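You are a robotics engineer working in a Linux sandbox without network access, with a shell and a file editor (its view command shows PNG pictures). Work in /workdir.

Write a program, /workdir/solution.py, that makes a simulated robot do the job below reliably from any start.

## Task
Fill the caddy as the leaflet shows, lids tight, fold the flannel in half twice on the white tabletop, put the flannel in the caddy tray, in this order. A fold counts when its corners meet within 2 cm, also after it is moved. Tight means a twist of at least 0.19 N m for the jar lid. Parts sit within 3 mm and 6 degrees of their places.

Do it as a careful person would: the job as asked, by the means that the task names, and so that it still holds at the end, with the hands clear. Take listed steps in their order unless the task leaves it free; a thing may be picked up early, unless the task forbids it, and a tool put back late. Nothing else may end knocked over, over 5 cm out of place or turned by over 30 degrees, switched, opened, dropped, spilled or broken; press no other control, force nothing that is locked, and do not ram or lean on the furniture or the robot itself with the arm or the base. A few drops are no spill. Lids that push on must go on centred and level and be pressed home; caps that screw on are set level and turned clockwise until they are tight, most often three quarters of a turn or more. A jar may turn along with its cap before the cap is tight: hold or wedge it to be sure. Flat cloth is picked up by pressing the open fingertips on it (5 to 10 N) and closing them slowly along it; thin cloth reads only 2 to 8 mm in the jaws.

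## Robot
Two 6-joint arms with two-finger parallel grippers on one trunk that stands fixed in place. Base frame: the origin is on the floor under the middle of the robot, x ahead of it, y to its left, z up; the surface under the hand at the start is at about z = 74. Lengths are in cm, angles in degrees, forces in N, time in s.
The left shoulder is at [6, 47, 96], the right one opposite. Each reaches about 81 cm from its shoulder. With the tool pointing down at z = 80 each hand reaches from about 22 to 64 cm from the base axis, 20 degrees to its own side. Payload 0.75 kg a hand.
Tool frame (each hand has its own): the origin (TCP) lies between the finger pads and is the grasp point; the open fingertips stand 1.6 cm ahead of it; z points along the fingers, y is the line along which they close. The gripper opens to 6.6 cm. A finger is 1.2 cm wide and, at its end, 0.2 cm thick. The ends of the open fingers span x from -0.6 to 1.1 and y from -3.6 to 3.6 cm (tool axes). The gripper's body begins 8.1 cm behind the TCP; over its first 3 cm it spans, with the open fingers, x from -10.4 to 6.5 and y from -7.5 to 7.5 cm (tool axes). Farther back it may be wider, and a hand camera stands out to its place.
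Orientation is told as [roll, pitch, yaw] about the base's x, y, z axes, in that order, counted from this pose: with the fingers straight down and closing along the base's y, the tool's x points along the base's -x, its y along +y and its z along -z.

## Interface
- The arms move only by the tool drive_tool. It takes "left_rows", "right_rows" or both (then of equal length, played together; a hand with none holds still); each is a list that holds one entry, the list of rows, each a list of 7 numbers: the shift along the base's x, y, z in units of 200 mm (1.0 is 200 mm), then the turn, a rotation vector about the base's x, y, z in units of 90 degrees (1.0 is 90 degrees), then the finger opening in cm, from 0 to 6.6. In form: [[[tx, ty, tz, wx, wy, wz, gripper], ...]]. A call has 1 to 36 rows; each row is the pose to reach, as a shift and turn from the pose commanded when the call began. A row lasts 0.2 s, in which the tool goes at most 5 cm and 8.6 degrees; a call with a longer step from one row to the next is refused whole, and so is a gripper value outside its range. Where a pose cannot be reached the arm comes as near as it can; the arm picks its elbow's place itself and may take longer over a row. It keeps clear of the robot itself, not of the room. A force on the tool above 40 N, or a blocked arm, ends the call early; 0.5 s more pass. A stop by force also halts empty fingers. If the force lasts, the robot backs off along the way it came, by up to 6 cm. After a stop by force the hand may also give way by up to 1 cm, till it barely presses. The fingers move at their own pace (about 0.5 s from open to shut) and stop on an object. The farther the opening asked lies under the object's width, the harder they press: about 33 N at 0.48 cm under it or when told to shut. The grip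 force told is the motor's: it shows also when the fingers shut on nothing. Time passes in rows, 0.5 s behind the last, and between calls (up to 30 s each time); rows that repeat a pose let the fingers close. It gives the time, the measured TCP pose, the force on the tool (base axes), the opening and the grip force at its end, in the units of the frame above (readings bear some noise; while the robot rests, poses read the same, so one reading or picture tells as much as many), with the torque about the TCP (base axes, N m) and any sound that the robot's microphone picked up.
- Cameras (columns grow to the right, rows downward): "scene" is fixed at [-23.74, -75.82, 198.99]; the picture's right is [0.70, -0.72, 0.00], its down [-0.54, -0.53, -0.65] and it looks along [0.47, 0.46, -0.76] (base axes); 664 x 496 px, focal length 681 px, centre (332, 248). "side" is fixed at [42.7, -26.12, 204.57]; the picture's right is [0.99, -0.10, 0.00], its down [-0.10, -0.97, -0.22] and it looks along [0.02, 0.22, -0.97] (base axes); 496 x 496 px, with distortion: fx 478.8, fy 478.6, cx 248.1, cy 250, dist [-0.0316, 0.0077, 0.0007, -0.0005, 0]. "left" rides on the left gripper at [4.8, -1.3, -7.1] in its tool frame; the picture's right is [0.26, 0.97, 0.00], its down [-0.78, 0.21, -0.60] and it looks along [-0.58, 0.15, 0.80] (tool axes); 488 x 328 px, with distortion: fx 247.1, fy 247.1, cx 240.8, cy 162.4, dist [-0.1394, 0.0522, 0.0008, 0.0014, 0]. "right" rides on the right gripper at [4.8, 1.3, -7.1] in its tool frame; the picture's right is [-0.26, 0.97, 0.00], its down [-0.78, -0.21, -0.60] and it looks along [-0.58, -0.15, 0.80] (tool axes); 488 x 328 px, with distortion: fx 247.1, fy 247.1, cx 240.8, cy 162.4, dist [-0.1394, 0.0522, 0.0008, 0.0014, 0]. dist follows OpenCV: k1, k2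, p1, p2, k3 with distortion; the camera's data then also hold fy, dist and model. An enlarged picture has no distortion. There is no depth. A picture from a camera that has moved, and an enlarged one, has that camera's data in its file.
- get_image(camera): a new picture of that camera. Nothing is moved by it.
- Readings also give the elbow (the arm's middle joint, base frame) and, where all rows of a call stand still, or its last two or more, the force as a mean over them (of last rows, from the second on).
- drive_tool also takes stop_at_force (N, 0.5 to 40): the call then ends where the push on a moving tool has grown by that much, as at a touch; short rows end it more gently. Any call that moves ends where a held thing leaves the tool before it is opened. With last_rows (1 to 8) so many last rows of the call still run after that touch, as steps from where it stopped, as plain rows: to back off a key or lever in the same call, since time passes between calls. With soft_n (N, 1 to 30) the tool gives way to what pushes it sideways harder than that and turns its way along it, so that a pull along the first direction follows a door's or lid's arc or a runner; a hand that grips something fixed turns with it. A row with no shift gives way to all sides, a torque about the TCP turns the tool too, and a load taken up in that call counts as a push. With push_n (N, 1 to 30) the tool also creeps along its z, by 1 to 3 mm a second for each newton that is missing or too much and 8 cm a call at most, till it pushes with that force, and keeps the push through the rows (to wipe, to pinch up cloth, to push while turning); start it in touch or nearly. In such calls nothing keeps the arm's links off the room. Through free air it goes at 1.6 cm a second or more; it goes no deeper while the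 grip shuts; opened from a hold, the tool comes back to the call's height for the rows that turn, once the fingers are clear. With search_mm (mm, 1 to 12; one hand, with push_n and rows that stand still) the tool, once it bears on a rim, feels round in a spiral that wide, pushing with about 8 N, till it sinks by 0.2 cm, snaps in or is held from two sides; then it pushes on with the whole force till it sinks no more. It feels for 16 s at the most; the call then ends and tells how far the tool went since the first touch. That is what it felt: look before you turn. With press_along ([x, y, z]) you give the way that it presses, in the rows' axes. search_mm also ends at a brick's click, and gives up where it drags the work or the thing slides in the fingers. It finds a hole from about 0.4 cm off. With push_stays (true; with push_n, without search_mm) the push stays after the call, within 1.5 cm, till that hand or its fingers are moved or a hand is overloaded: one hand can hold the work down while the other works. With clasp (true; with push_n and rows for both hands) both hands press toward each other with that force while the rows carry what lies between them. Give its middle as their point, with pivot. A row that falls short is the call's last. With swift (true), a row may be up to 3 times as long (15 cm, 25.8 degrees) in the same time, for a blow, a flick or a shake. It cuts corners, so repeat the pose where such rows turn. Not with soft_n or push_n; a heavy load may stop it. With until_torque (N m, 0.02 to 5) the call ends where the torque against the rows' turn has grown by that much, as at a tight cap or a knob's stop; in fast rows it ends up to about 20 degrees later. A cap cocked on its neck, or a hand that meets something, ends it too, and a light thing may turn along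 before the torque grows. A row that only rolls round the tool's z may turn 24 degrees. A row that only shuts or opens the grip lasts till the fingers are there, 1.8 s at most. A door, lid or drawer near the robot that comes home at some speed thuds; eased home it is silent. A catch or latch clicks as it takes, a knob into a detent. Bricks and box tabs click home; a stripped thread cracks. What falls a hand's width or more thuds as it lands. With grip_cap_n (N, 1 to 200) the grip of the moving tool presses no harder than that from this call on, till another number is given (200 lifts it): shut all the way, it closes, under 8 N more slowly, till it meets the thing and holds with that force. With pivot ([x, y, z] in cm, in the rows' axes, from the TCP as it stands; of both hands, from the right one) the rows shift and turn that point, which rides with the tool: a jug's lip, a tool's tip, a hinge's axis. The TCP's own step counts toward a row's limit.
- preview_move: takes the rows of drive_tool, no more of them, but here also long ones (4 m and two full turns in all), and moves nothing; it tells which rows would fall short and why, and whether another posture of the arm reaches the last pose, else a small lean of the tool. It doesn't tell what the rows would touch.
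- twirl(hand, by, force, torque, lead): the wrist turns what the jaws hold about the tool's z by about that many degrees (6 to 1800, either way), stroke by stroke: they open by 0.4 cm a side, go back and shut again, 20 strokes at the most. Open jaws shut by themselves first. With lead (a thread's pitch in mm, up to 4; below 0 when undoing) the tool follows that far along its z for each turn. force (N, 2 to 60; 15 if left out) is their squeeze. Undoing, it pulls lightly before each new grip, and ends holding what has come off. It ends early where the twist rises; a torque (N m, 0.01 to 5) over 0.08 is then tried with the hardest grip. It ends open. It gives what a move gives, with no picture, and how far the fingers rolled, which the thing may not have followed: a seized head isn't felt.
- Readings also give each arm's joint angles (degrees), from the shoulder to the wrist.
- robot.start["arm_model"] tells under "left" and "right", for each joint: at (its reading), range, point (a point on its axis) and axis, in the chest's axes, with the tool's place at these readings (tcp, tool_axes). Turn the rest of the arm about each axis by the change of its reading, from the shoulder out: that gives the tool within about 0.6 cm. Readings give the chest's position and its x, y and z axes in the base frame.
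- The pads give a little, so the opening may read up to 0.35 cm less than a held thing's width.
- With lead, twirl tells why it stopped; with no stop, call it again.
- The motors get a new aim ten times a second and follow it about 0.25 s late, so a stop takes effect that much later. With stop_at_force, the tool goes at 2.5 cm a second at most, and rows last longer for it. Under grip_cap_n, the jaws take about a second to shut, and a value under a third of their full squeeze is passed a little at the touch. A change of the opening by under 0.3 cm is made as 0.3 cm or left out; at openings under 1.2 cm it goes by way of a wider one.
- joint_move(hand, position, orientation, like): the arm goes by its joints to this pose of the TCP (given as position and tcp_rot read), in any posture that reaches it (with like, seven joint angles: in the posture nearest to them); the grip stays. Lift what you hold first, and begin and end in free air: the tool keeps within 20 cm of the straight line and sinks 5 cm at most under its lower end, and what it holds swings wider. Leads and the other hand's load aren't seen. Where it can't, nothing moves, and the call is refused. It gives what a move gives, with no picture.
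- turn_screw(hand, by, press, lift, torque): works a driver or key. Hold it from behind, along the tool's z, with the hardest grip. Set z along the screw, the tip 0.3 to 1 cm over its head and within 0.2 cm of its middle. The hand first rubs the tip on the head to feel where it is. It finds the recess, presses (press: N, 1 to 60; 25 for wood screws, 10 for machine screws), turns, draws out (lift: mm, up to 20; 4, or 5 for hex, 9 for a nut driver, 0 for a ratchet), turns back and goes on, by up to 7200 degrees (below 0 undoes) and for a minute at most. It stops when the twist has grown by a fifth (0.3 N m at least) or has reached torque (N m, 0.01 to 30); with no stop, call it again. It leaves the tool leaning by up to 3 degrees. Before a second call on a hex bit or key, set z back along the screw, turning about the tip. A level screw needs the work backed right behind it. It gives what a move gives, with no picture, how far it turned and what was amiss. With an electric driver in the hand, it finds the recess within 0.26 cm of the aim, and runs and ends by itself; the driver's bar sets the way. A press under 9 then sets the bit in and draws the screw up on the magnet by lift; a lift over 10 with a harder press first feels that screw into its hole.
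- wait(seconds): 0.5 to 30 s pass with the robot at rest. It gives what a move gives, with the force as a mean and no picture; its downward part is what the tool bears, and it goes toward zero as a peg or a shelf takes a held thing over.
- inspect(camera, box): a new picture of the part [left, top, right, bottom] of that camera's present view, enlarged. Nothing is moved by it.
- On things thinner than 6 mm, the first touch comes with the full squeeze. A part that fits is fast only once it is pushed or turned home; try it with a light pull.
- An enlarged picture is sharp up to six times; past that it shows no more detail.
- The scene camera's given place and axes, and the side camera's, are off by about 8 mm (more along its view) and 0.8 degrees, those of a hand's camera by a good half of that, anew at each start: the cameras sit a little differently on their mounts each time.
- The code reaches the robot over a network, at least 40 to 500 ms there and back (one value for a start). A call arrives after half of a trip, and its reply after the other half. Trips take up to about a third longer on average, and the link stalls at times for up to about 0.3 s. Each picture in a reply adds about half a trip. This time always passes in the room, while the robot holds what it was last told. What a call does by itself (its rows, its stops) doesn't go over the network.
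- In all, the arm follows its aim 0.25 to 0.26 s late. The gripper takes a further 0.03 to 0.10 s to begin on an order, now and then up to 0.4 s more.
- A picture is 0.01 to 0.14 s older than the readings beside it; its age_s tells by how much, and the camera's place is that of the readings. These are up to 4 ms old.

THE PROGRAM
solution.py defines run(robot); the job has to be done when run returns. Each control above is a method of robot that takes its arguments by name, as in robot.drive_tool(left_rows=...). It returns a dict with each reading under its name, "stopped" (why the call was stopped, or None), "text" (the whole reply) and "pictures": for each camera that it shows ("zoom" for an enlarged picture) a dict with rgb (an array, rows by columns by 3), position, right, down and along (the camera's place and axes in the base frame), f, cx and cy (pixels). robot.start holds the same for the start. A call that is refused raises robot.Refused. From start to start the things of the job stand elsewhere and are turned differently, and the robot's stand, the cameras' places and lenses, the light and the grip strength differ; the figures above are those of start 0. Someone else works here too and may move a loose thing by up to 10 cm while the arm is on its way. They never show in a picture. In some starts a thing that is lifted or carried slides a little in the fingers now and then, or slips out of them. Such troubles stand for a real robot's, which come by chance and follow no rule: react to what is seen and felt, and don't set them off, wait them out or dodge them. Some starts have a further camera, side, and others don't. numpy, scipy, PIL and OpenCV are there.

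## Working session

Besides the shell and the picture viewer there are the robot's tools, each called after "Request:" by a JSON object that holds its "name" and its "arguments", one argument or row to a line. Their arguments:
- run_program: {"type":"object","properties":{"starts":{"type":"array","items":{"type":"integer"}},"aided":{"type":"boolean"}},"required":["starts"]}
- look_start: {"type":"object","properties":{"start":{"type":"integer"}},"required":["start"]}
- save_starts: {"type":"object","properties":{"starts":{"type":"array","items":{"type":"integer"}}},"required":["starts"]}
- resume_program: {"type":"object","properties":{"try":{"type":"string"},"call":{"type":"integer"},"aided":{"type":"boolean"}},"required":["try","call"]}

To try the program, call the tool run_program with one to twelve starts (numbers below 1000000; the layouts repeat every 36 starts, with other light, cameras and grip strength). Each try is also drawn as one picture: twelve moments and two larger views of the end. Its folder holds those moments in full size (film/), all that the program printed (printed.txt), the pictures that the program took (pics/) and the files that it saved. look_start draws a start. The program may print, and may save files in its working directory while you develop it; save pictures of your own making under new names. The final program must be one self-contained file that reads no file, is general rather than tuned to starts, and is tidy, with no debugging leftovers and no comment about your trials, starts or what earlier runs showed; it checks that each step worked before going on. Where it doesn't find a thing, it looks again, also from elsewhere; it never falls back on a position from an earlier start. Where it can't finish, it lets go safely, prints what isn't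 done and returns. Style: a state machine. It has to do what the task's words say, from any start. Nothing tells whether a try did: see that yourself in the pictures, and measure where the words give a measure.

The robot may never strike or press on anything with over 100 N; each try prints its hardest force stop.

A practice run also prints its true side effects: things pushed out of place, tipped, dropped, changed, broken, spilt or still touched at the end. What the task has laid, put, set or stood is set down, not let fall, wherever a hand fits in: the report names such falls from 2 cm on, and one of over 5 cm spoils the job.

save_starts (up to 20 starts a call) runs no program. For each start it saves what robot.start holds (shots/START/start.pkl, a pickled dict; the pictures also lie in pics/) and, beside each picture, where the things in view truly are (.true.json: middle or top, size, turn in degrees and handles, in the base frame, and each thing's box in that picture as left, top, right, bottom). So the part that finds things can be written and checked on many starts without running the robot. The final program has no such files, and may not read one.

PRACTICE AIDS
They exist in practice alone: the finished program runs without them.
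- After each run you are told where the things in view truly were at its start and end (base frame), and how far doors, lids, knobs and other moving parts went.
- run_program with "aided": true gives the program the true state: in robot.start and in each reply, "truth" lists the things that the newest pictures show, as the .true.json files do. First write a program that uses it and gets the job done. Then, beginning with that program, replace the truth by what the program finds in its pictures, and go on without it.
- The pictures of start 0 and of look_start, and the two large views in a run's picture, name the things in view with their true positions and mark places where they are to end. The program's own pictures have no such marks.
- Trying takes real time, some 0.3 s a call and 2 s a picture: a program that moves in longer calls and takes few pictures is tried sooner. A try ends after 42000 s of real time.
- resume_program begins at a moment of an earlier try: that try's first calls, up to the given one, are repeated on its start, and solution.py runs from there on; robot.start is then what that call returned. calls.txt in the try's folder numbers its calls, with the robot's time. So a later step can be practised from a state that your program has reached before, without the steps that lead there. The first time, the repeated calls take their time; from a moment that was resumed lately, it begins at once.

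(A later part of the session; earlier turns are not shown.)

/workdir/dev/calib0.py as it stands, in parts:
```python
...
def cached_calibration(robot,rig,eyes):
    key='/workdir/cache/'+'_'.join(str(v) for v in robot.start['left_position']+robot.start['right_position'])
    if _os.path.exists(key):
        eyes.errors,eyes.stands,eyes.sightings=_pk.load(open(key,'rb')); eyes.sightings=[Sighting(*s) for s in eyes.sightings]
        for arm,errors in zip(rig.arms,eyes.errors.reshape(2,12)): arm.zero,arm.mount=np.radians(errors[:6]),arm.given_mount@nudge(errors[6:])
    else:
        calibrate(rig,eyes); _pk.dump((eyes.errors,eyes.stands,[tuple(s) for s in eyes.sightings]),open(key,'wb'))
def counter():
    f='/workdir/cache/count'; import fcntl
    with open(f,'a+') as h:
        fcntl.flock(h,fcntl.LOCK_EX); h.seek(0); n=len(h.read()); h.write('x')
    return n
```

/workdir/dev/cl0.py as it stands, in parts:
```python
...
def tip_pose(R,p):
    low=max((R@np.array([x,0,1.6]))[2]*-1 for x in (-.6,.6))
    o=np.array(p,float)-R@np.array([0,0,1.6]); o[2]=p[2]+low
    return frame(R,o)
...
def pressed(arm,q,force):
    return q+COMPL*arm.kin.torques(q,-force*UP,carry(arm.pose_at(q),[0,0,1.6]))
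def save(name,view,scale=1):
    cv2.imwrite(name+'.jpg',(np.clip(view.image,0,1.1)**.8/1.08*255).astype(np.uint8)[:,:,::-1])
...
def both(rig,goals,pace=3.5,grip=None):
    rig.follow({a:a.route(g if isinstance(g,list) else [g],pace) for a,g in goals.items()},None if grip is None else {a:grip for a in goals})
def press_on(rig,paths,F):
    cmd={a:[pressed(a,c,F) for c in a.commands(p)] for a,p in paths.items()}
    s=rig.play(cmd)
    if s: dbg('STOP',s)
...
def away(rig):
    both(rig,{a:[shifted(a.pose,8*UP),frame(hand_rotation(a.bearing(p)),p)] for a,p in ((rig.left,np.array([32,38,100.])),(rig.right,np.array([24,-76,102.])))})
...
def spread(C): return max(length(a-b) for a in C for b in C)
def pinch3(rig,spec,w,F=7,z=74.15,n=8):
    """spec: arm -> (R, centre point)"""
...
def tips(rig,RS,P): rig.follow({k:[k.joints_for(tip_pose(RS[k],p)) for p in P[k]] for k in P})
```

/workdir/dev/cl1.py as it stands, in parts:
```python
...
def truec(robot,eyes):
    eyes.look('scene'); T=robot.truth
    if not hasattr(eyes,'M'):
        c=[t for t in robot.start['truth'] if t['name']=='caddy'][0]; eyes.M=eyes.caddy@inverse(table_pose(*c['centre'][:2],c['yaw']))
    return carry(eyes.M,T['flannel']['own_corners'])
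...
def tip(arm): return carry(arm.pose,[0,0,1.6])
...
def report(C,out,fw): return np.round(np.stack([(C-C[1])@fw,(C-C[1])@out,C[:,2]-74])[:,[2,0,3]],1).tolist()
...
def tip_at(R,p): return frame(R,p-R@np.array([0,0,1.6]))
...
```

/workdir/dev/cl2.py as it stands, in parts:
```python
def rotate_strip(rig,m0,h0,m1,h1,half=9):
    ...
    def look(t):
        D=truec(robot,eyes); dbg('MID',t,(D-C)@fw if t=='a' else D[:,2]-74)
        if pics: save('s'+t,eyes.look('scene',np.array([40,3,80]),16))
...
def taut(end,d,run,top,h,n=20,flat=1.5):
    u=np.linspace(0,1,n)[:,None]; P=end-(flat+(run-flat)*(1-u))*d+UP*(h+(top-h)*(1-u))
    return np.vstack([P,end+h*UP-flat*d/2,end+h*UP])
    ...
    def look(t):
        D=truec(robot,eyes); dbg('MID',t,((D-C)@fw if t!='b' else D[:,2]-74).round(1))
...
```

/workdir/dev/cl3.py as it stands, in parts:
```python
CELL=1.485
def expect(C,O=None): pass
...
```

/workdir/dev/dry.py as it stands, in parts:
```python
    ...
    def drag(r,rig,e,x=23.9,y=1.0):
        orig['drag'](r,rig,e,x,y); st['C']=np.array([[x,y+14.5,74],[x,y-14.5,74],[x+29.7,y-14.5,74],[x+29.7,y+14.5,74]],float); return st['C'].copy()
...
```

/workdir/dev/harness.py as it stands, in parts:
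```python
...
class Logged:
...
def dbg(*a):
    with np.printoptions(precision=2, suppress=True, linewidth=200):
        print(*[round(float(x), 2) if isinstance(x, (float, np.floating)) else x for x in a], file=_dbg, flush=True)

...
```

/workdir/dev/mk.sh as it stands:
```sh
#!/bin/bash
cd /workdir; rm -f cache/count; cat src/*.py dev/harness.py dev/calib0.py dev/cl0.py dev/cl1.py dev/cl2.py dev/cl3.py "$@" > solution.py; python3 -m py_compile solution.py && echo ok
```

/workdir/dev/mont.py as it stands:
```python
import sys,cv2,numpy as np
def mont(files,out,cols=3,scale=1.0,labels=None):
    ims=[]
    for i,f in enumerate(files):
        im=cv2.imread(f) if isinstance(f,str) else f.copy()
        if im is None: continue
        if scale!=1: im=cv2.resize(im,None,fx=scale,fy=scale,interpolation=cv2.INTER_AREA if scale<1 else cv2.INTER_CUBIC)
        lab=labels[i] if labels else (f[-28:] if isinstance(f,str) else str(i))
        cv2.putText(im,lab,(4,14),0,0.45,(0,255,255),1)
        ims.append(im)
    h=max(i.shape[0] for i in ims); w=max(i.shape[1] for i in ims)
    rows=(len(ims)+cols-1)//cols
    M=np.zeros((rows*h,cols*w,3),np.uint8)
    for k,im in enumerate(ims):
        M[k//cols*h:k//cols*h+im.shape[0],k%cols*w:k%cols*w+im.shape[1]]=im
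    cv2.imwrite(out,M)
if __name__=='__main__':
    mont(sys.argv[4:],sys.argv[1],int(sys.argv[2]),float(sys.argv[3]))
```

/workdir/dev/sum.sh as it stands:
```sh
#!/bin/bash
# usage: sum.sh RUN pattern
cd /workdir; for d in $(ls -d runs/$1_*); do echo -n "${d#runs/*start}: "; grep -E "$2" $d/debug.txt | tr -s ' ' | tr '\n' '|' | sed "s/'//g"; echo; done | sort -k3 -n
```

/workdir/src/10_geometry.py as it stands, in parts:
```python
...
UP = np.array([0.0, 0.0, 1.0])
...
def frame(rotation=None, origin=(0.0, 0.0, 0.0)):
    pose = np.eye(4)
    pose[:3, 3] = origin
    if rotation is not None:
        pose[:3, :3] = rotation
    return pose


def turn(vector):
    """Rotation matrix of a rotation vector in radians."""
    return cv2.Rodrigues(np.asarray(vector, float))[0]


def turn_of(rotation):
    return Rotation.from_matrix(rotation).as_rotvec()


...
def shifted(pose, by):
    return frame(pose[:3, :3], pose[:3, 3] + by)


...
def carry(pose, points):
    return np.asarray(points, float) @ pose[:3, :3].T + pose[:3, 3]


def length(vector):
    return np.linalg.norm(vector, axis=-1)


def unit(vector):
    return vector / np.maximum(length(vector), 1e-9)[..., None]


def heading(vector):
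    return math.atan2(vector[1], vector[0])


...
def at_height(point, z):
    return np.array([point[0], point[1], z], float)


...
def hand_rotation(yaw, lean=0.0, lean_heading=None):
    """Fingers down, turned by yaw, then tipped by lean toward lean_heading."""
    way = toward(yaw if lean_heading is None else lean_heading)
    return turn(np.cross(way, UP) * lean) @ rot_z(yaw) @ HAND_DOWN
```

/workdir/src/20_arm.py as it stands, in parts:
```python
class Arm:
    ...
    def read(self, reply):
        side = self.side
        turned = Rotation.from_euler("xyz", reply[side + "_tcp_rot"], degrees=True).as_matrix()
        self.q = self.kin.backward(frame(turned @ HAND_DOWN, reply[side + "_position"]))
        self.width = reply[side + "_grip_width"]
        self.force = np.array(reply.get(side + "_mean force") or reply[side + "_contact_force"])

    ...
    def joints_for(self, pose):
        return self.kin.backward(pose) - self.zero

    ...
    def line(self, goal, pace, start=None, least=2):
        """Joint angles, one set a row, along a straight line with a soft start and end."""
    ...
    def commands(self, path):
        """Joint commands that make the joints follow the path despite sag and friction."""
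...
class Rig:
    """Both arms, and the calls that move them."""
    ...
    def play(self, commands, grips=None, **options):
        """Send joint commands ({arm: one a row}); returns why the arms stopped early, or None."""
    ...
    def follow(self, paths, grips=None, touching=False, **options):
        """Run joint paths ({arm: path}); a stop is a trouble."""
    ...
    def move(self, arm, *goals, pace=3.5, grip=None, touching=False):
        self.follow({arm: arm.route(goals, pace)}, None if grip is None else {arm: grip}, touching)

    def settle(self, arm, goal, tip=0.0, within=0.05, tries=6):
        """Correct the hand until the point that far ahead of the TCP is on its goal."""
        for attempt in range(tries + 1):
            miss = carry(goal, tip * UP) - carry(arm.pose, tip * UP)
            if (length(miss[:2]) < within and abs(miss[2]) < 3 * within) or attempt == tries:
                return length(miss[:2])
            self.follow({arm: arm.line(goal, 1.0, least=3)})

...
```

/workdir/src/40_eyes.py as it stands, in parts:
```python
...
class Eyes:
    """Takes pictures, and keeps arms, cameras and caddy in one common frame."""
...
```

View /workdir/view/m.png

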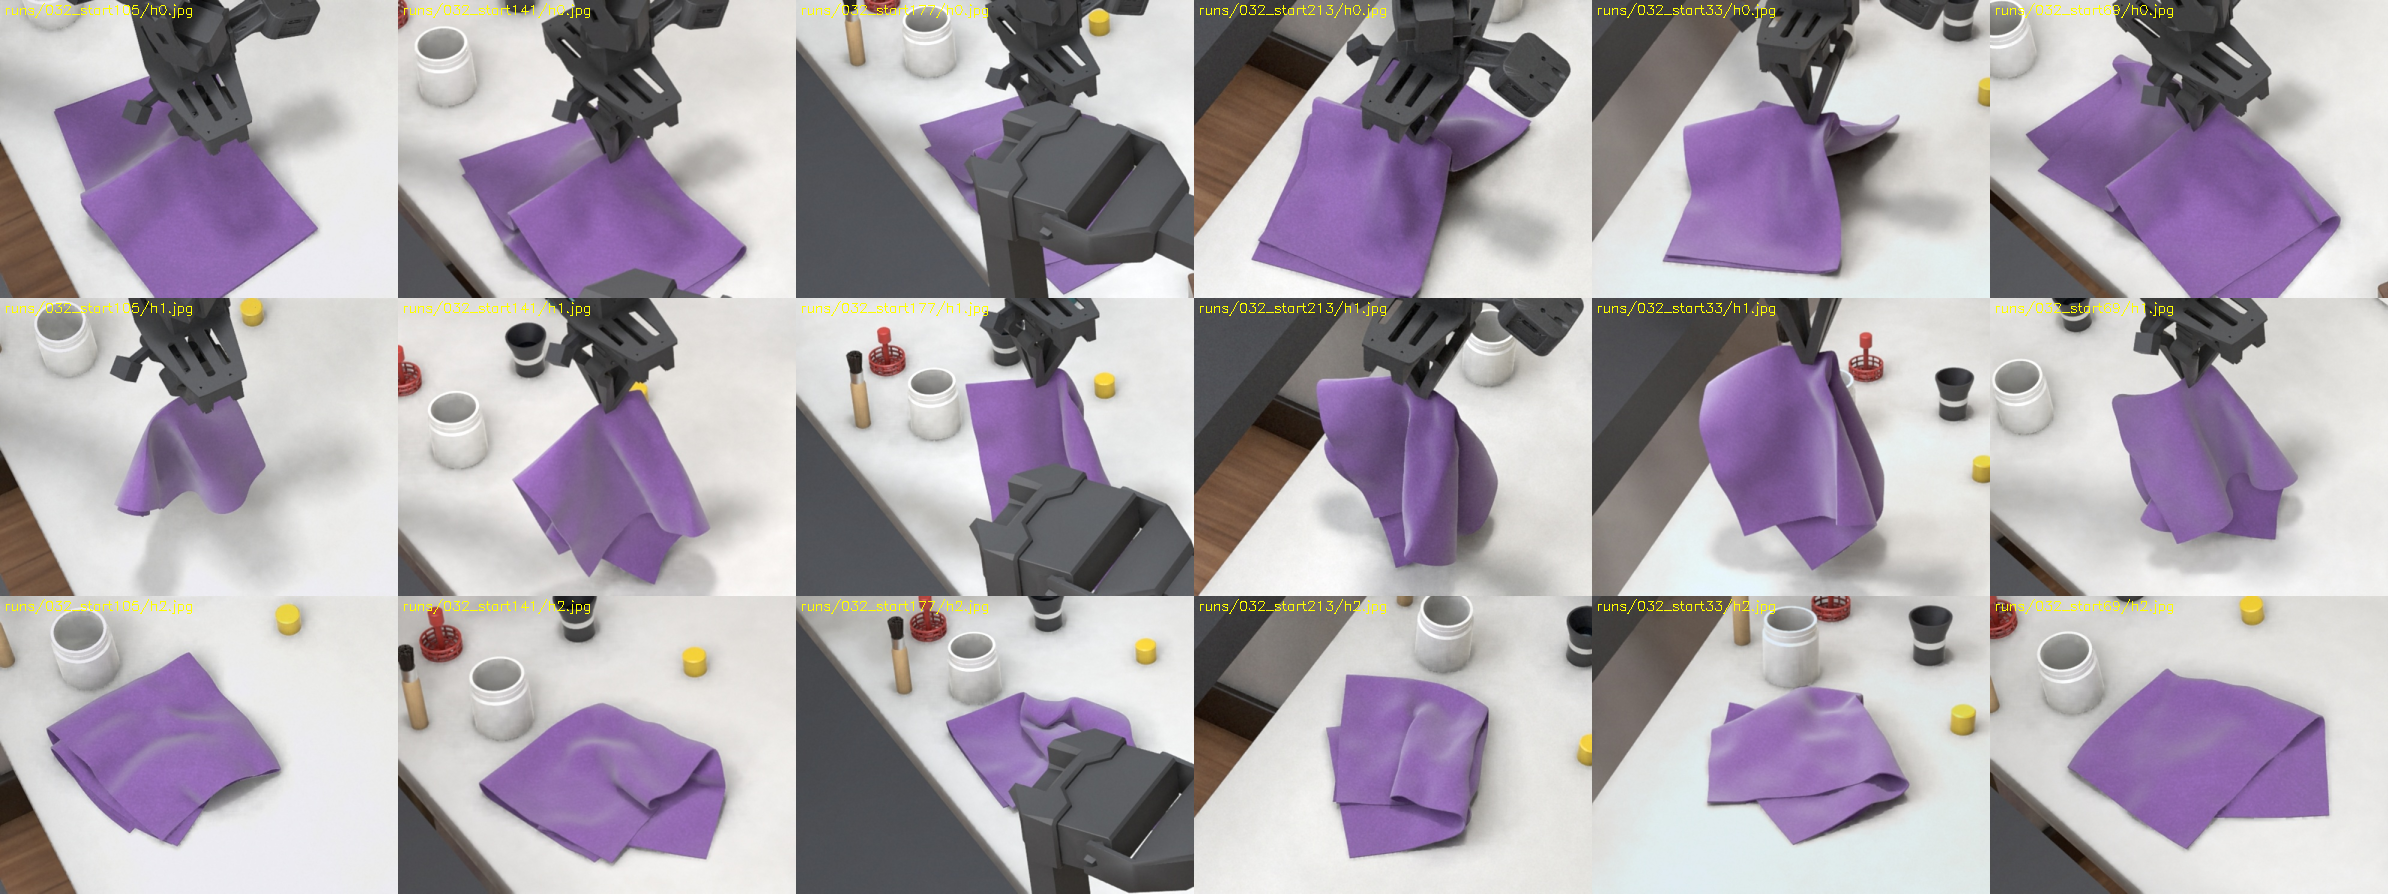

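```bash
cd /workdir
cat >> dev/cl3.py <<'E'
def jaw_pose(R0,inner,o,w,tilt):
    """inner fingertip's low corner at inner; the outer finger lies toward o, lower by tilt"""
    R=turn(np.cross(UP,o)*tilt)@R0; s=np.sign(R[:,1]@o)
    c=min(([x,-s*(w/2+.1),1.6] for x in (-.6,.6)),key=lambda c:(R@c)[2]); mid=R@np.array([0,c[1],1.6])
    return frame(R,np.array([inner[0]-mid[0],inner[1]-mid[1],inner[2]-(R@c)[2]]))
def low_tip(arm,o):
    P=arm.pose; s=np.sign(P[:3,1]@o); return carry(P,[[x,s*(arm.width/2+.1),1.6] for x in (-.6,.6)])[:,2].min()
def hem(robot,eyes,rig,arm,R0,e,o,w=4.4,d=3.4,F=7,gap=0.0,top=9,touch=True,t=.23,name=None):
    inner=at_height(e-d*o,74+t); zo=74.0; rig.move(arm,jaw_pose(R0,inner+4*UP,o,w,0),grip=w)
    if touch:
        h=[]
        for tilt,side,z in ((0,-o,74+t),(.1,o,74+.1*(w+.2))):
            P=jaw_pose(R0,at_height(inner,z),o,w,tilt); rig.move(arm,shifted(P,1.1*UP),pace=1.2); press_on(rig,{arm:arm.line(P,.4,least=4)},4); h.append(low_tip(arm,side)); rig.move(arm,shifted(arm.pose,.8*UP),pace=1.2)
        inner[2],zo=h
    def P(x): return jaw_pose(R0,inner,o,x,min(math.radians(top),math.atan((inner[2]-zo-gap)/(x+.2))))
    rig.move(arm,shifted(P(w),.7*UP),pace=1.2); rig.settle(arm,shifted(P(w),.6*UP),1.6,.07,2); press_on(rig,{arm:arm.line(P(w),.4,least=4)},F)
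    log=['t%.2f'%(inner[2]-zo),'g%.2f/%.2f'%(low_tip(arm,-o)-inner[2],low_tip(arm,o)-zo)]
    ws=np.linspace(w,0,int(w/.35)+1)[1:]; cs=[pressed(arm,c,F) for c in arm.commands([arm.joints_for(P(x)) for x in ws])]
    if rig.play({arm:cs+cs[-1:]*2},{arm:ws}): log.append('stop'); rig.play({arm:cs[-1:]*5},{arm:0})
    log.append('W%.2f'%arm.width)
    if name: save(name,eyes.look(arm.side,carry(arm.pose,[0,0,.6]),4))
    return log
def curl(robot,rig,eyes,C,kind,side=1.6):
    L,Rr=rig.left,rig.right; along=unit(at_height(C[3]+C[0]-C[2]-C[1],0)); fw=np.cross(along,UP)
    spec={k:(hand_rotation(heading(fw),math.radians(6)),c+side*fw-s*along*{1:1.3,2:2*CELL}[kind]) for k,c,s in ((L,C[0],1),(Rr,C[1],-1))}
    both(rig,{k:tip_pose(R,g+8*UP) for k,(R,g) in spec.items()}); pinch3(rig,spec,4.0,6)
    rig.play({k:[k.q+k.lag]*5 for k in spec}); both(rig,{k:shifted(k.pose,.8*UP) for k in spec},1); rig.play({k:[k.q+k.lag]*4 for k in spec},{k:[1,2,3,4] for k in spec}); both(rig,{k:shifted(k.pose,7*UP) for k in spec})
def fold_near(robot,rig,eyes,kind=0,xend=30,yend=1,w=4.0):
    L,Rr=rig.left,rig.right
    C=drag(robot,rig,eyes,27); lean=math.radians(14); both(rig,{k:shifted(k.pose,6*UP) for k in rig.arms})
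    if kind:
        curl(robot,rig,eyes,C,kind); D=truec(robot,eyes); dbg('CURL',(D-C)[:2].round(1).tolist())
        fw=unit(at_height(np.cross(D[3]-D[2],UP),0)); C=D.copy(); C[0]=D[3]-29.7*fw; C[1]=D[2]-29.7*fw
    along=unit(at_height(C[3]+C[0]-C[2]-C[1],0))
    e={L:(C[3]+C[0])/2-3.3*along,Rr:(C[2]+C[1])/2+3.3*along}; RS={L:hand_rotation(heading(-along),lean),Rr:hand_rotation(heading(along),lean)}
    both(rig,{k:[tip_pose(RS[k],e[k]+10*UP)] for k in e}); a=pinch3(rig,{k:(RS[k],e[k]) for k in e},w,7)
    RS={L:hand_rotation(-math.pi/2,lean),Rr:hand_rotation(math.pi/2,lean)}; half=11.55+.1
    both(rig,{k:tip_pose(RS[k],a[k]+16*UP) for k in e},1.5)
    P={k:taut(np.array([xend,yend+s*half,74.15]),-X,18,14,.7) for k,s in ((L,1),(Rr,-1))}
    both(rig,{k:tip_pose(RS[k],P[k][0]+2*UP) for k in e},1.5); tips(rig,RS,P)
    rig.play({k:[k.q+k.lag]*4 for k in a},{k:[1,2,3,4] for k in a})
    both(rig,{k:shifted(k.pose,7*UP-X) for k in a},1.5)
    expect([[xend+13.5,yend+s*14.8,74] for s in (1,-1,-1,1)]); C=truec(robot,eyes); along=unit(at_height(C[3]+C[0]-C[2]-C[1],0)); G=np.array([C[3]-C[0],C[2]-C[1]]).round(1).tolist()
    rotate_strip(rig,C.mean(0)-7*np.cross(along,UP),heading(along),np.array([41,2.5,74]),0); away(rig)
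    C=truec(robot,eyes); dbg('GAP1',G,'z',(C[:,2]-74).round(1)); return C
def turn_page(robot,rig,eyes,C,sr=1.5,sl=11.5,fwd=20,h=1.5,k=0.0,rad=.92,**kw):
    L,Rr=rig.left,rig.right; fw=unit(at_height(C[3]+C[0]-C[2]-C[1],0)); lf=np.cross(UP,fw); lean=math.radians(20)
    far=C[[0,3]]; e=far.mean(0)+fw*(max(far@fw)-far.mean(0)@fw); e=e+lf*(max(far@lf)-e@lf)
    RS={L:hand_rotation(heading(lf),lean,heading(-lf)),Rr:hand_rotation(heading(-lf),lean,heading(lf))}; d=kw.get('d',3.4)
    rig.move(Rr,tip_pose(RS[Rr],e+sr*lf-2*fw+9*UP)); log=hem(robot,eyes,rig,Rr,RS[Rr],e+sr*lf,fw,name='r',**kw); D=truec(robot,eyes)[[0,3]]-tip(Rr)
    log.append(np.stack([D@fw,D[:,2]],1).round(1).tolist())
    rig.move(Rr,shifted(Rr.pose,.4*UP),pace=1)
    rig.move(L,tip_pose(RS[L],e+sl*lf-2*fw+9*UP)); log+=hem(robot,eyes,rig,L,RS[L],e+sl*lf,fw,name='l',d=3.4)
    A={a:tip(a) for a in rig.arms}; R0={a:a.pose[:3,:3] for a in rig.arms}; R1={a:turn(np.cross(fw,UP)*math.radians(fwd))@RS[a] for a in rig.arms}
    def targets(D): return {a:at_height(D[[1,2]].mean(0)+s*lf+(d+k)*fw,74+h) for a,s in ((L,sl),(Rr,sr))}
    B=targets(C); us=np.linspace(0,1,25)[1:]
    def pose(a,u):
        r=length((B[a]-A[a])[:2])/2; p=A[a]+(B[a]+1.5*fw+1.5*UP-A[a])*(1-math.cos(math.pi*u))/2+rad*r*math.sin(math.pi*u)*UP
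        return tip_at(turn(turn_of(R1[a]@R0[a].T)*min(1,1.5*u))@R0[a],p)
    rig.follow({a:[a.joints_for(pose(a,u)) for u in us[:8]] for a in rig.arms}); D=truec(robot,eyes); log.append(length(D[[0,3]]-tip(Rr)).round(1))
    rig.follow({a:[a.joints_for(pose(a,u)) for u in us[8:]] for a in rig.arms}); D=truec(robot,eyes); B=targets(D); log.append('slid%.1f'%((D-C)[1]@fw))
    both(rig,{a:tip_at(R1[a],B[a]) for a in B},1.0); D=truec(robot,eyes); log.append('slid%.1f'%((D-C)[1]@fw))
    rig.play({a:[a.q+a.lag]*5 for a in B},{a:[1.2,2.4,3.6,4.8,4.8] for a in B})
    both(rig,{a:shifted(a.pose,-7*a.pose[:3,2]+1*fw) for a in B},1.5); away(rig)
    expect([C[1]]*4,[C[1],C[1]+14.8*fw,C[1]+14.8*(fw+lf),C[1]+14.8*lf]); G=truec(robot,eyes); save('s1',eyes.look('scene',C[1]+7*(fw+lf),12))
    dbg('PAGE',*log); dbg('FOLD2',report(G,fw,lf),'z1',G[1,2]-74,'SPREAD',spread(G)); return G
E
cat > dev/exp24.py <<'E'
VS=[(0,dict()),(1,dict(touch=False,gap=.1,w=5,d=3.6)),(2,dict(touch=False,gap=.1,w=6,d=4.8)),(0,dict(gap=.02,top=6,w=4.2,d=3.3))]
def main(robot):
    robot=Logged(robot); n=counter(); rig=Rig(robot); eyes=Eyes(rig); cached_calibration(robot,rig,eyes); kind,kw=VS[n%4]; dbg('VAR',n,kind)
    C=fold_near(robot,rig,eyes,kind); save('s0',eyes.look('scene',np.array([41,2,74]),18)); turn_page(robot,rig,eyes,C,**kw)
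E
dev/mk.sh dev/exp24.py; python3 dev/dry.py 4 2>&1 | tail -22
```

```text
ok
REACH left [54.4  7.9 74.2] [ -33.   71.   33.  -19.   70. -118.]
REACH left [54.3  7.9 74.1] [ -33.   71.   33.  -19.   70. -118.]
REACH left [53.7  7.7 74.5] [ -33.   70.   34.  -21.   71. -118.]
REACH left [53.6  7.8 74.5] [ -33.   70.   33.  -21.   72. -119.]
REACH left [53.5  7.9 74.5] [ -33.   71.   32.  -21.   73. -119.]
REACH left [53.4  7.9 74.5] [ -33.   73.   29.  -22.   76. -120.]
REACH left [53.2  7.9 74.5] [ -33.   73.   28.  -22.   77. -120.]
REACH left [53.2  7.4 76.3] [ -33.   70.   31.  -22.   76. -119.]
REACH left [30.2  7.7 77.7] [ -61.   28.  116.   33.   11. -179.]
REACH right [30.2 -3.7 77.7] [ 64.  32. 107. -28.  16. 175.]
REACH left [30.1  7.7 77.7] [ -61.   28.  116.   33.   11. -178.]
REACH left [30.1  7.7 77.7] [ -61.   28.  116.   33.   11. -177.]
REACH left [30.1  7.7 77.6] [ -61.   28.  116.   33.   11. -177.]
REACH left [30.1  7.7 77.6] [ -61.   28.  116.   33.   11. -175.]
REACH right [28.7 -3.7 76.2] [  66.   34.  108.  -36.   15. -175.]
REACH right [28.7 -3.7 76.2] [  66.   34.  108.  -36.   15. -175.]
REACH right [28.7 -3.7 76.2] [  66.   34.  108.  -36.   15. -175.]
REACH right [28.7 -3.7 76.2] [  66.   34.  108.  -36.   15. -175.]
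REACH right [28.7 -3.7 76.2] [  66.   34.  108.  -36.   15. -175.]
REACH right [28.7 -3.7 76.2] [  66.   34.  108.  -36.   15. -175.]
REACH right [28.7 -3.7 76.2] [  66.   34.  108.  -36.   15. -175.]
dry 3 done
```

```bash
cd /workdir && python3 - <<'E'
s=open('dev/cl3.py').read()
s=s.replace("np.array([41,2.5,74]),0); away","np.array([40,2.0,74]),0); away")
s=s.replace("fwd=20,h=1.5","fwd=10,h=1.5").replace("lf=np.cross(UP,fw); lean=math.radians(20)","lf=np.cross(UP,fw); lean=math.radians(23)")
s=s.replace("R1={a:turn(np.cross(fw,UP)*math.radians(fwd))@RS[a] for a in rig.arms}","R1={a:turn(np.cross(fw,UP)*math.radians(fwd))@hand_rotation(heading(s*lf),math.radians(17),heading(-s*lf)) for a,s in ((L,1),(Rr,-1))}")
s=s.replace("RS={L:hand_rotation(heading(lf),lean,heading(-lf)),Rr:hand_rotation(heading(-lf),lean,heading(lf))}; d=","RS={L:hand_rotation(heading(lf),lean,heading(-lf)),Rr:hand_rotation(heading(-lf),lean,heading(lf))}; d=")
open('dev/cl3.py','w').write(s)
E
dev/mk.sh dev/exp24.py; python3 dev/dry.py 4 2>&1 | awk 'NR%3==0 || /dry/' | tail -22; cat dev/mock.py | sed -n 1,30p | cut -c1-200
```

```text
ok
REACH right [52.8 -4.2 75.2] [ 36.  72.  29.  23.  70. 121.]
REACH right [52.4 -4.5 74.5] [ 35.  76.  22.  24.  76. 123.]
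REACH right [52.  -4.  76.3] [ 36.  73.  26.  25.  75. 122.]
REACH right [51.9 -4.  76.3] [ 36.  72.  28.  25.  74. 122.]
dry 0 done
REACH right [53.8 -4.  76.6] [ 36.  70.  31.  21.  67. 120.]
REACH right [53.9 -4.1 76.5] [ 36.  70.  31.  21.  67. 120.]
REACH right [53.7 -4.3 75.1] [ 36.  71.  31.  21.  67. 120.]
REACH right [51.8 -4.5 75. ] [ 36.  73.  29.  24.  73. 122.]
REACH right [51.6 -4.1 76.8] [ 36.  70.  31.  25.  73. 121.]
dry 1 done
dry 2 done
REACH right [53.7 -4.5 77.1] [ 35.  77.  17.  23.  78. 123.]
REACH right [53.6 -4.4 75.7] [ 35.  78.  16.  22.  78. 123.]
REACH right [53.8 -4.2 78. ] [ 35.  75.  19.  22.  77. 123.]
REACH right [54.2 -3.9 77.8] [ 36.  70.  28.  21.  70. 121.]
REACH right [53.8 -4.1 75.9] [ 36.  73.  27.  21.  70. 121.]
REACH right [53.4 -4.5 74.2] [ 36.  74.  27.  21.  70. 121.]
REACH right [53.5 -4.  76.2] [ 36.  71.  29.  22.  69. 120.]
REACH right [52.9 -4.2 75.3] [ 36.  72.  29.  23.  70. 121.]
REACH right [52.6 -4.  76.2] [ 36.  71.  30.  23.  71. 121.]
dry 3 done
"""kinematics-only stand-in for the robot: catches reach and row errors offline"""
import sys,os,math,numpy as np,importlib.util
sys.path.insert(0,'/workdir/dev'); import common
from scipy.spatial.transform import Rotation as Ro
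def module(path='/workdir/solution.py'):
    os.makedirs('/tmp/mock',exist_ok=True); os.chdir('/tmp/mock')
    sp=importlib.util.spec_from_file_location('sol',path); S=importlib.util.module_from_spec(sp); sys.modules['sol']=S; sp.loader.exec_module(S); return S
class Mock:
    class Refused(Exception): pass
    def __init__(self,S,n=33):
        self.S=S; self.start=common.start(n); self.rig=S.Rig(self); self.P={a.side:a.pose for a in self.rig.arms}; self.g={'left':6.6,'right':6.6}; self.worst={}
    def reply(self,text=''):
        r={'stopped':None,'text':text,'pictures':{}}
        for s,P in self.P.items():
            r[s+'_position']=list(P[:3,3]); r[s+'_tcp_rot']=list(Ro.from_matrix(P[:3,:3]@self.S.HAND_DOWN.T).as_euler('xyz',degrees=True)); r[s+'_grip_width']=self.g[s]; r[s+'_contact_force']=[0,0,0]
        return r
    def drive_tool(self,**kw):
        S=self.S
        for a in self.rig.arms:
            rows=kw.get(a.side+'_rows')
            if not rows: continue
            base=self.P[a.side]
            for r in rows[0]:
                P=S.frame(S.turn(np.array(r[3:6])*math.pi/2)@base[:3,:3],base[:3,3]+20*np.array(r[:3])); q=a.kin.backward(P)
                if np.any(q<a.kin.low) or np.any(q>a.kin.high) or q[2]<math.radians(24): print('REACH',a.side,P[:3,3].round(1),np.degrees(q).round())
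            self.P[a.side]=P; self.g[a.side]=r[6]
        return self.reply()
```

```bash
cd /workdir && python3 - <<'E'
s=open('dev/cl3.py').read()
s=s.replace("np.array([40,2.0,74]),0); away","np.array([35.7,2.5,74]),0); away").replace("lean=math.radians(23)","lean=math.radians(19)")
s=s.replace("    A={a:tip(a) for a in rig.arms}; R0=","""    both(rig,{a:tip_at(turn(np.cross(fw,UP)*math.radians(12))@RS[a],tip(a)+6*fw+1.5*UP) for a in rig.arms},1.2); expect(C+6*fw); C=truec(robot,eyes)
    A={a:tip(a) for a in rig.arms}; R0=""")
open('dev/cl3.py','w').write(s)
E
dev/mk.sh dev/exp24.py; python3 dev/dry.py 4 2>&1 | awk 'NR%3==0 || /dry/' | tail -22
```

```text
ok
dry 0 done
dry 1 done
dry 2 done
dry 3 done
```

Request:
{"name": "run_program", "arguments": {
  "starts": [33,69,105,141,177,213,249,285],
  "aided": true
}}

```text
start 33: the program ran to its end; ended at 50 s after 22 calls; force stops 0; side effects: flannel is still touched; picture: runs/033_start33/film.png
truly, at the start (base frame, cm): caddy middle [46.9, -31.0, 75.5], turned 70.0 degrees; soaking jar middle [32.6, 28.0, 76.8], turned -9.0 degrees; ring sieve middle [32.9, 40.0, 76.3], turned 20.0 degrees; silver wash bottle middle [48.6, 54.4, 78.5], turned 135.0 degrees; eye loupe middle [44.2, 34.2, 76.2], turned -122.0 degrees; ring brush middle [26.3, 32.2, 78.5], turned -59.0 degrees; jar lid middle [54.0, 41.6, 74.7], turned 42.0 degrees; bottle cap middle [50.0, 23.3, 75.0], turned -127.0 degrees; flannel middle [47.0, 6.3, 74.2], its own corners [[30.8, 19.1, 74.1], [33.7, -9.3, 74.3], [63.2, -6.6, 74.1], [60.5, 21.9, 74.1]], 97% lying open; white tabletop top [56.2, 7.5, 74.0], turned -90.0 degrees; caddy tray top [42.6, -29.5, 74.8], turned 70.0 degrees
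truly, at the end (base frame, cm): caddy middle [46.9, -31.0, 75.5], turned 70.0 degrees; soaking jar middle [32.6, 28.0, 76.8], turned -9.0 degrees; ring sieve middle [32.9, 40.0, 76.3], turned 20.0 degrees; silver wash bottle middle [48.6, 54.4, 78.5], turned 135.0 degrees; eye loupe middle [44.2, 34.2, 76.2], turned -122.0 degrees; ring brush middle [26.3, 32.2, 78.5], turned -59.0 degrees; jar lid middle [54.0, 41.6, 74.7], turned 42.0 degrees; bottle cap middle [50.0, 23.3, 75.0], turned -127.0 degrees; flannel middle [35.8, 1.4, 74.2], its own corners [[52.0, 0.5, 74.1], [24.4, -10.4, 74.1], [24.8, -11.0, 74.2], [52.3, 0.0, 74.3]], 51% lying open; white tabletop top [56.2, 7.5, 74.0], turned -90.0 degrees; caddy tray top [42.6, -29.5, 74.8], turned 70.0 degrees; leaflet middle [77.1, -4.9, 87.3], turned -91.0 degrees

start 69: the program ran to its end; ended at 71 s after 33 calls; force stops 0; side effects: flannel is still touched; picture: runs/033_start69/film.png
truly, at the start (base frame, cm): caddy middle [46.9, -31.1, 75.5], turned 70.0 degrees; soaking jar middle [32.6, 27.9, 76.8], turned -9.0 degrees; ring sieve middle [32.9, 40.0, 76.3], turned 20.0 degrees; silver wash bottle middle [48.6, 54.3, 78.5], turned 135.0 degrees; eye loupe middle [44.2, 34.2, 76.2], turned -122.0 degrees; ring brush middle [26.3, 32.2, 78.5], turned -59.0 degrees; jar lid middle [54.0, 41.6, 74.7], turned 42.0 degrees; bottle cap middle [50.0, 23.3, 75.0], turned -127.0 degrees; flannel middle [47.0, 6.3, 74.2], its own corners [[30.8, 19.1, 74.1], [33.6, -9.3, 74.3], [63.2, -6.6, 74.1], [60.5, 21.9, 74.1]], 97% lying open; white tabletop top [56.2, 7.5, 74.0], turned -90.0 degrees; caddy tray top [42.6, -29.5, 74.8], turned 70.0 degrees
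truly, at the end (base frame, cm): caddy middle [46.9, -31.1, 75.5], turned 70.0 degrees; soaking jar middle [32.6, 27.9, 76.8], turned -9.0 degrees; ring sieve middle [32.9, 40.0, 76.3], turned 20.0 degrees; silver wash bottle middle [48.6, 54.3, 78.5], turned 135.0 degrees; eye loupe middle [44.2, 34.2, 76.2], turned -122.0 degrees; ring brush middle [26.3, 32.2, 78.5], turned -59.0 degrees; jar lid middle [54.0, 41.6, 74.7], turned 42.0 degrees; bottle cap middle [50.0, 23.3, 75.0], turned -127.0 degrees; flannel middle [36.0, 1.2, 74.3], its own corners [[51.8, -0.4, 74.1], [24.3, -9.7, 74.1], [24.9, -10.7, 74.2], [52.2, -0.9, 74.3]], 50% lying open; white tabletop top [56.2, 7.5, 74.0], turned -90.0 degrees; caddy tray top [42.6, -29.5, 74.8], turned 70.0 degrees; leaflet middle [77.1, -5.0, 87.3], turned -91.0 degrees

start 105: the program ran to its end; ended at 53 s after 22 calls; force stops 0; side effects: flannel is still touched; picture: runs/033_start105/film.png
truly, at the start (base frame, cm): caddy middle [46.9, -31.1, 75.5], turned 70.0 degrees; soaking jar middle [32.6, 27.9, 76.8], turned -9.0 degrees; ring sieve middle [32.9, 40.0, 76.3], turned 20.0 degrees; silver wash bottle middle [48.6, 54.3, 78.5], turned 135.0 degrees; eye loupe middle [44.2, 34.2, 76.2], turned -122.0 degrees; ring brush middle [26.3, 32.2, 78.5], turned -59.0 degrees; jar lid middle [54.0, 41.6, 74.7], turned 42.0 degrees; bottle cap middle [50.0, 23.3, 75.0], turned -127.0 degrees; flannel middle [47.0, 6.3, 74.2], its own corners [[30.8, 19.1, 74.1], [33.6, -9.3, 74.3], [63.2, -6.6, 74.1], [60.5, 21.9, 74.1]], 97% lying open; white tabletop top [56.2, 7.5, 74.0], turned -90.0 degrees; caddy tray top [42.6, -29.5, 74.8], turned 70.0 degrees
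truly, at the end (base frame, cm): caddy middle [46.9, -31.1, 75.5], turned 70.0 degrees; soaking jar middle [32.6, 27.9, 76.8], turned -9.0 degrees; ring sieve middle [32.9, 40.0, 76.3], turned 20.0 degrees; silver wash bottle middle [48.6, 54.3, 78.5], turned 135.0 degrees; eye loupe middle [44.2, 34.2, 76.2], turned -122.0 degrees; ring brush middle [26.3, 32.2, 78.5], turned -59.0 degrees; jar lid middle [54.0, 41.6, 74.7], turned 42.0 degrees; bottle cap middle [50.0, 23.3, 75.0], turned -127.0 degrees; flannel middle [35.9, 1.4, 74.2], its own corners [[52.0, 0.5, 74.1], [24.7, -10.4, 74.1], [25.0, -10.8, 74.2], [52.3, 0.0, 74.3]], 51% lying open; white tabletop top [56.2, 7.5, 74.0], turned -90.0 degrees; caddy tray top [42.6, -29.5, 74.8], turned 70.0 degrees; leaflet middle [77.1, -5.0, 87.3], turned -91.0 degrees

start 141: the program ran to its end; ended at 88 s after 33 calls; force stops 0; side effects: flannel is still touched; picture: runs/033_start141/film.png
truly, at the start (base frame, cm): caddy middle [46.9, -31.1, 75.5], turned 70.0 degrees; soaking jar middle [32.6, 27.9, 76.8], turned -9.0 degrees; ring sieve middle [32.9, 40.0, 76.3], turned 20.0 degrees; silver wash bottle middle [48.6, 54.3, 78.5], turned 135.0 degrees; eye loupe middle [44.2, 34.2, 76.2], turned -122.0 degrees; ring brush middle [26.3, 32.2, 78.5], turned -59.0 degrees; jar lid middle [54.0, 41.6, 74.7], turned 42.0 degrees; bottle cap middle [50.0, 23.3, 75.0], turned -127.0 degrees; flannel middle [47.0, 6.3, 74.2], its own corners [[30.8, 19.1, 74.1], [33.6, -9.3, 74.3], [63.2, -6.6, 74.1], [60.5, 21.9, 74.1]], 97% lying open; white tabletop top [56.2, 7.5, 74.0], turned -90.0 degrees; caddy tray top [42.6, -29.5, 74.8], turned 70.0 degrees
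truly, at the end (base frame, cm): caddy middle [46.9, -31.1, 75.5], turned 70.0 degrees; soaking jar middle [32.6, 27.9, 76.8], turned -9.0 degrees; ring sieve middle [32.9, 40.0, 76.3], turned 20.0 degrees; silver wash bottle middle [48.6, 54.3, 78.5], turned 135.0 degrees; eye loupe middle [44.2, 34.2, 76.2], turned -122.0 degrees; ring brush middle [26.3, 32.2, 78.5], turned -59.0 degrees; jar lid middle [54.0, 41.6, 74.7], turned 42.0 degrees; bottle cap middle [50.0, 23.3, 75.0], turned -127.0 degrees; flannel middle [35.5, 1.1, 74.2], its own corners [[51.6, 0.2, 74.1], [25.0, -9.3, 74.9], [24.8, -11.0, 74.7], [51.9, 0.0, 74.3]], 51% lying open; white tabletop top [56.2, 7.5, 74.0], turned -90.0 degrees; caddy tray top [42.6, -29.5, 74.8], turned 70.0 degrees; leaflet middle [77.1, -5.0, 87.3], turned -91.0 degrees

start 177: the program ran to its end; ended at 72 s after 32 calls; force stops 0; side effects: flannel is still touched; picture: runs/033_start177/film.png
truly, at the start (base frame, cm): caddy middle [46.9, -31.1, 75.5], turned 70.0 degrees; soaking jar middle [32.6, 27.9, 76.8], turned -9.0 degrees; ring sieve middle [32.9, 40.0, 76.3], turned 20.0 degrees; silver wash bottle middle [48.6, 54.3, 78.5], turned 135.0 degrees; eye loupe middle [44.2, 34.2, 76.2], turned -122.0 degrees; ring brush middle [26.3, 32.2, 78.5], turned -59.0 degrees; jar lid middle [54.0, 41.6, 74.7], turned 42.0 degrees; bottle cap middle [50.0, 23.3, 75.0], turned -127.0 degrees; flannel middle [47.0, 6.3, 74.2], its own corners [[30.8, 19.1, 74.1], [33.6, -9.3, 74.3], [63.2, -6.6, 74.1], [60.5, 21.9, 74.1]], 97% lying open; white tabletop top [56.2, 7.5, 74.0], turned -90.0 degrees; caddy tray top [42.6, -29.5, 74.8], turned 70.0 degrees
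truly, at the end (base frame, cm): caddy middle [46.9, -31.1, 75.5], turned 70.0 degrees; soaking jar middle [32.6, 27.9, 76.8], turned -9.0 degrees; ring sieve middle [32.9, 40.0, 76.3], turned 20.0 degrees; silver wash bottle middle [48.6, 54.3, 78.5], turned 135.0 degrees; eye loupe middle [44.2, 34.2, 76.2], turned -122.0 degrees; ring brush middle [26.3, 32.2, 78.5], turned -59.0 degrees; jar lid middle [54.0, 41.6, 74.7], turned 42.0 degrees; bottle cap middle [50.0, 23.3, 75.0], turned -127.0 degrees; flannel middle [35.6, 1.0, 74.2], its own corners [[51.3, -0.6, 74.1], [24.5, -9.3, 74.9], [24.6, -10.7, 75.1], [51.8, -1.0, 74.2]], 51% lying open; white tabletop top [56.2, 7.5, 74.0], turned -90.0 degrees; caddy tray top [42.6, -29.5, 74.8], turned 70.0 degrees; leaflet middle [77.1, -5.0, 87.3], turned -91.0 degrees

start 213: the program ran to its end; ended at 51 s after 23 calls; force stops 0; side effects: flannel is still touched; picture: runs/033_start213/film.png
truly, at the start (base frame, cm): caddy middle [46.9, -31.0, 75.5], turned 70.0 degrees; soaking jar middle [32.6, 28.0, 76.8], turned -9.0 degrees; ring sieve middle [32.9, 40.0, 76.3], turned 20.0 degrees; silver wash bottle middle [48.6, 54.4, 78.5], turned 135.0 degrees; eye loupe middle [44.2, 34.2, 76.2], turned -122.0 degrees; ring brush middle [26.3, 32.2, 78.5], turned -59.0 degrees; jar lid middle [54.0, 41.6, 74.7], turned 42.0 degrees; bottle cap middle [50.0, 23.3, 75.0], turned -127.0 degrees; flannel middle [47.0, 6.3, 74.2], its own corners [[30.8, 19.1, 74.1], [33.7, -9.3, 74.3], [63.2, -6.6, 74.1], [60.5, 21.9, 74.1]], 97% lying open; white tabletop top [56.2, 7.5, 74.0], turned -90.0 degrees; caddy tray top [42.6, -29.5, 74.8], turned 70.0 degrees
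truly, at the end (base frame, cm): caddy middle [46.9, -31.0, 75.5], turned 70.0 degrees; soaking jar middle [32.6, 28.0, 76.8], turned -9.0 degrees; ring sieve middle [32.9, 40.0, 76.3], turned 20.0 degrees; silver wash bottle middle [48.6, 54.4, 78.5], turned 135.0 degrees; eye loupe middle [44.2, 34.2, 76.2], turned -122.0 degrees; ring brush middle [26.3, 32.2, 78.5], turned -59.0 degrees; jar lid middle [54.0, 41.6, 74.7], turned 42.0 degrees; bottle cap middle [50.0, 23.3, 75.0], turned -127.0 degrees; flannel middle [36.5, 1.0, 74.2], its own corners [[52.7, 1.4, 74.1], [26.4, -11.7, 74.1], [26.6, -12.2, 74.3], [52.9, 0.7, 74.2]], 51% lying open; white tabletop top [56.2, 7.5, 74.0], turned -90.0 degrees; caddy tray top [42.6, -29.5, 74.8], turned 70.0 degrees; leaflet middle [77.1, -4.9, 87.3], turned -91.0 degrees

start 249: the program ran to its end; ended at 48 s after 22 calls; force stops 0; side effects: flannel is still touched; picture: runs/033_start249/film.png
truly, at the start (base frame, cm): caddy middle [46.9, -31.0, 75.5], turned 70.0 degrees; soaking jar middle [32.6, 28.0, 76.8], turned -9.0 degrees; ring sieve middle [32.9, 40.0, 76.3], turned 20.0 degrees; silver wash bottle middle [48.6, 54.4, 78.5], turned 135.0 degrees; eye loupe middle [44.2, 34.2, 76.2], turned -122.0 degrees; ring brush middle [26.3, 32.2, 78.5], turned -59.0 degrees; jar lid middle [54.0, 41.6, 74.7], turned 42.0 degrees; bottle cap middle [50.0, 23.3, 75.0], turned -127.0 degrees; flannel middle [47.0, 6.3, 74.2], its own corners [[30.8, 19.1, 74.1], [33.7, -9.3, 74.3], [63.2, -6.6, 74.1], [60.5, 21.9, 74.1]], 97% lying open; white tabletop top [56.2, 7.5, 74.0], turned -90.0 degrees; caddy tray top [42.6, -29.5, 74.8], turned 70.0 degrees
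truly, at the end (base frame, cm): caddy middle [46.9, -31.0, 75.5], turned 70.0 degrees; soaking jar middle [32.6, 28.0, 76.8], turned -9.0 degrees; ring sieve middle [32.9, 40.0, 76.3], turned 20.0 degrees; silver wash bottle middle [48.6, 54.4, 78.5], turned 135.0 degrees; eye loupe middle [44.2, 34.2, 76.2], turned -122.0 degrees; ring brush middle [26.3, 32.2, 78.5], turned -59.0 degrees; jar lid middle [54.0, 41.6, 74.7], turned 42.0 degrees; bottle cap middle [50.0, 23.3, 75.0], turned -127.0 degrees; flannel middle [35.8, 1.2, 74.2], its own corners [[51.8, -0.4, 74.1], [24.4, -10.0, 74.1], [24.6, -10.6, 74.2], [52.1, -1.1, 74.3]], 51% lying open; white tabletop top [56.2, 7.5, 74.0], turned -90.0 degrees; caddy tray top [42.6, -29.5, 74.8], turned 70.0 degrees; leaflet middle [77.1, -4.9, 87.3], turned -91.0 degrees

start 285: the program ran to its end; ended at 76 s after 32 calls; force stops 0; side effects: flannel is still touched; picture: runs/033_start285/film.png
truly, at the start (base frame, cm): caddy middle [46.9, -31.1, 75.5], turned 70.0 degrees; soaking jar middle [32.6, 27.9, 76.8], turned -9.0 degrees; ring sieve middle [32.9, 40.0, 76.3], turned 20.0 degrees; silver wash bottle middle [48.6, 54.3, 78.5], turned 135.0 degrees; eye loupe middle [44.2, 34.2, 76.2], turned -122.0 degrees; ring brush middle [26.3, 32.2, 78.5], turned -59.0 degrees; jar lid middle [54.0, 41.6, 74.7], turned 42.0 degrees; bottle cap middle [50.0, 23.3, 75.0], turned -127.0 degrees; flannel middle [47.0, 6.3, 74.2], its own corners [[30.8, 19.1, 74.1], [33.6, -9.3, 74.3], [63.2, -6.6, 74.1], [60.5, 21.9, 74.1]], 97% lying open; white tabletop top [56.2, 7.5, 74.0], turned -90.0 degrees; caddy tray top [42.6, -29.5, 74.8], turned 70.0 degrees
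truly, at the end (base frame, cm): caddy middle [46.9, -31.1, 75.5], turned 70.0 degrees; soaking jar middle [32.6, 27.9, 76.8], turned -9.0 degrees; ring sieve middle [32.9, 40.0, 76.3], turned 20.0 degrees; silver wash bottle middle [48.6, 54.3, 78.5], turned 135.0 degrees; eye loupe middle [44.2, 34.2, 76.2], turned -122.0 degrees; ring brush middle [26.3, 32.2, 78.5], turned -59.0 degrees; jar lid middle [54.0, 41.6, 74.7], turned 42.0 degrees; bottle cap middle [50.0, 23.3, 75.0], turned -127.0 degrees; flannel middle [36.0, 1.3, 74.2], its own corners [[51.7, -0.4, 74.4], [24.5, -9.7, 74.1], [24.7, -10.3, 74.2], [52.2, -1.0, 74.7]], 51% lying open; white tabletop top [56.2, 7.5, 74.0], turned -90.0 degrees; caddy tray top [42.6, -29.5, 74.8], turned 70.0 degrees; leaflet middle [77.1, -5.0, 87.3], turned -91.0 degrees
```

```bash
cd /workdir && dev/sum.sh 033 'VAR|CURL|GAP|PAGE|FOLD2|Trouble|STOP' | cut -c1-470; python3 dev/mont.py view/m.png 4 0.6 runs/033_*/s1.jpg
```

```text
105: VAR 0 0|STOP a hand is out of reach| raise Trouble(stop)|<run_path>.Trouble: a hand is out of reach|
177: VAR 1 1|CURL [[-0.5, -0.4, 0.0], [0.2, 0.1, 0.0]]|STOP a hand is out of reach| raise Trouble(stop)|<run_path>.Trouble: a hand is out of reach|
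69: VAR 2 2|CURL [[-1.2, -0.8, 0.0], [-0.6, 0.3, -0.2]]|STOP a hand is out of reach| raise Trouble(stop)|<run_path>.Trouble: a hand is out of reach|
33: VAR 3 0|STOP a hand is out of reach| raise Trouble(stop)|<run_path>.Trouble: a hand is out of reach|
213: VAR 4 0|STOP a hand is out of reach| raise Trouble(stop)|<run_path>.Trouble: a hand is out of reach|
141: VAR 5 1|CURL [[-0.3, -0.3, 0.5], [0.5, 0.3, -0.2]]|STOP a hand is out of reach| raise Trouble(stop)|<run_path>.Trouble: a hand is out of reach|
285: VAR 6 2|CURL [[-1.0, -1.8, 0.0], [-0.4, 0.4, -0.2]]|STOP a hand is out of reach| raise Trouble(stop)|<run_path>.Trouble: a hand is out of reach|
249: VAR 7 0|STOP a hand is out of reach| raise Trouble(stop)|<run_path>.Trouble: a hand is out of reach|[ WARN:0@0.010] global loadsave.cpp:275 findDecoder imread_('runs/033_*/s1.jpg'): can't open/read file: check file path/integrity
Traceback (most recent call last):
  File "/workdir/dev/mont.py", line 18, in <module>
    mont(sys.argv[4:],sys.argv[1],int(sys.argv[2]),float(sys.argv[3]))
    ~~~~^^^^^^^^^^^^^^^^^^^^^^^^^^^^^^^^^^^^^^^^^^^^^^^^^^^^^^^^^^^^^^
  File "/workdir/dev/mont.py", line 11, in mont
    h=max(i.shape[0] for i in ims); w=max(i.shape[1] for i in ims)
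ValueError: max() iterable argument is empty
```

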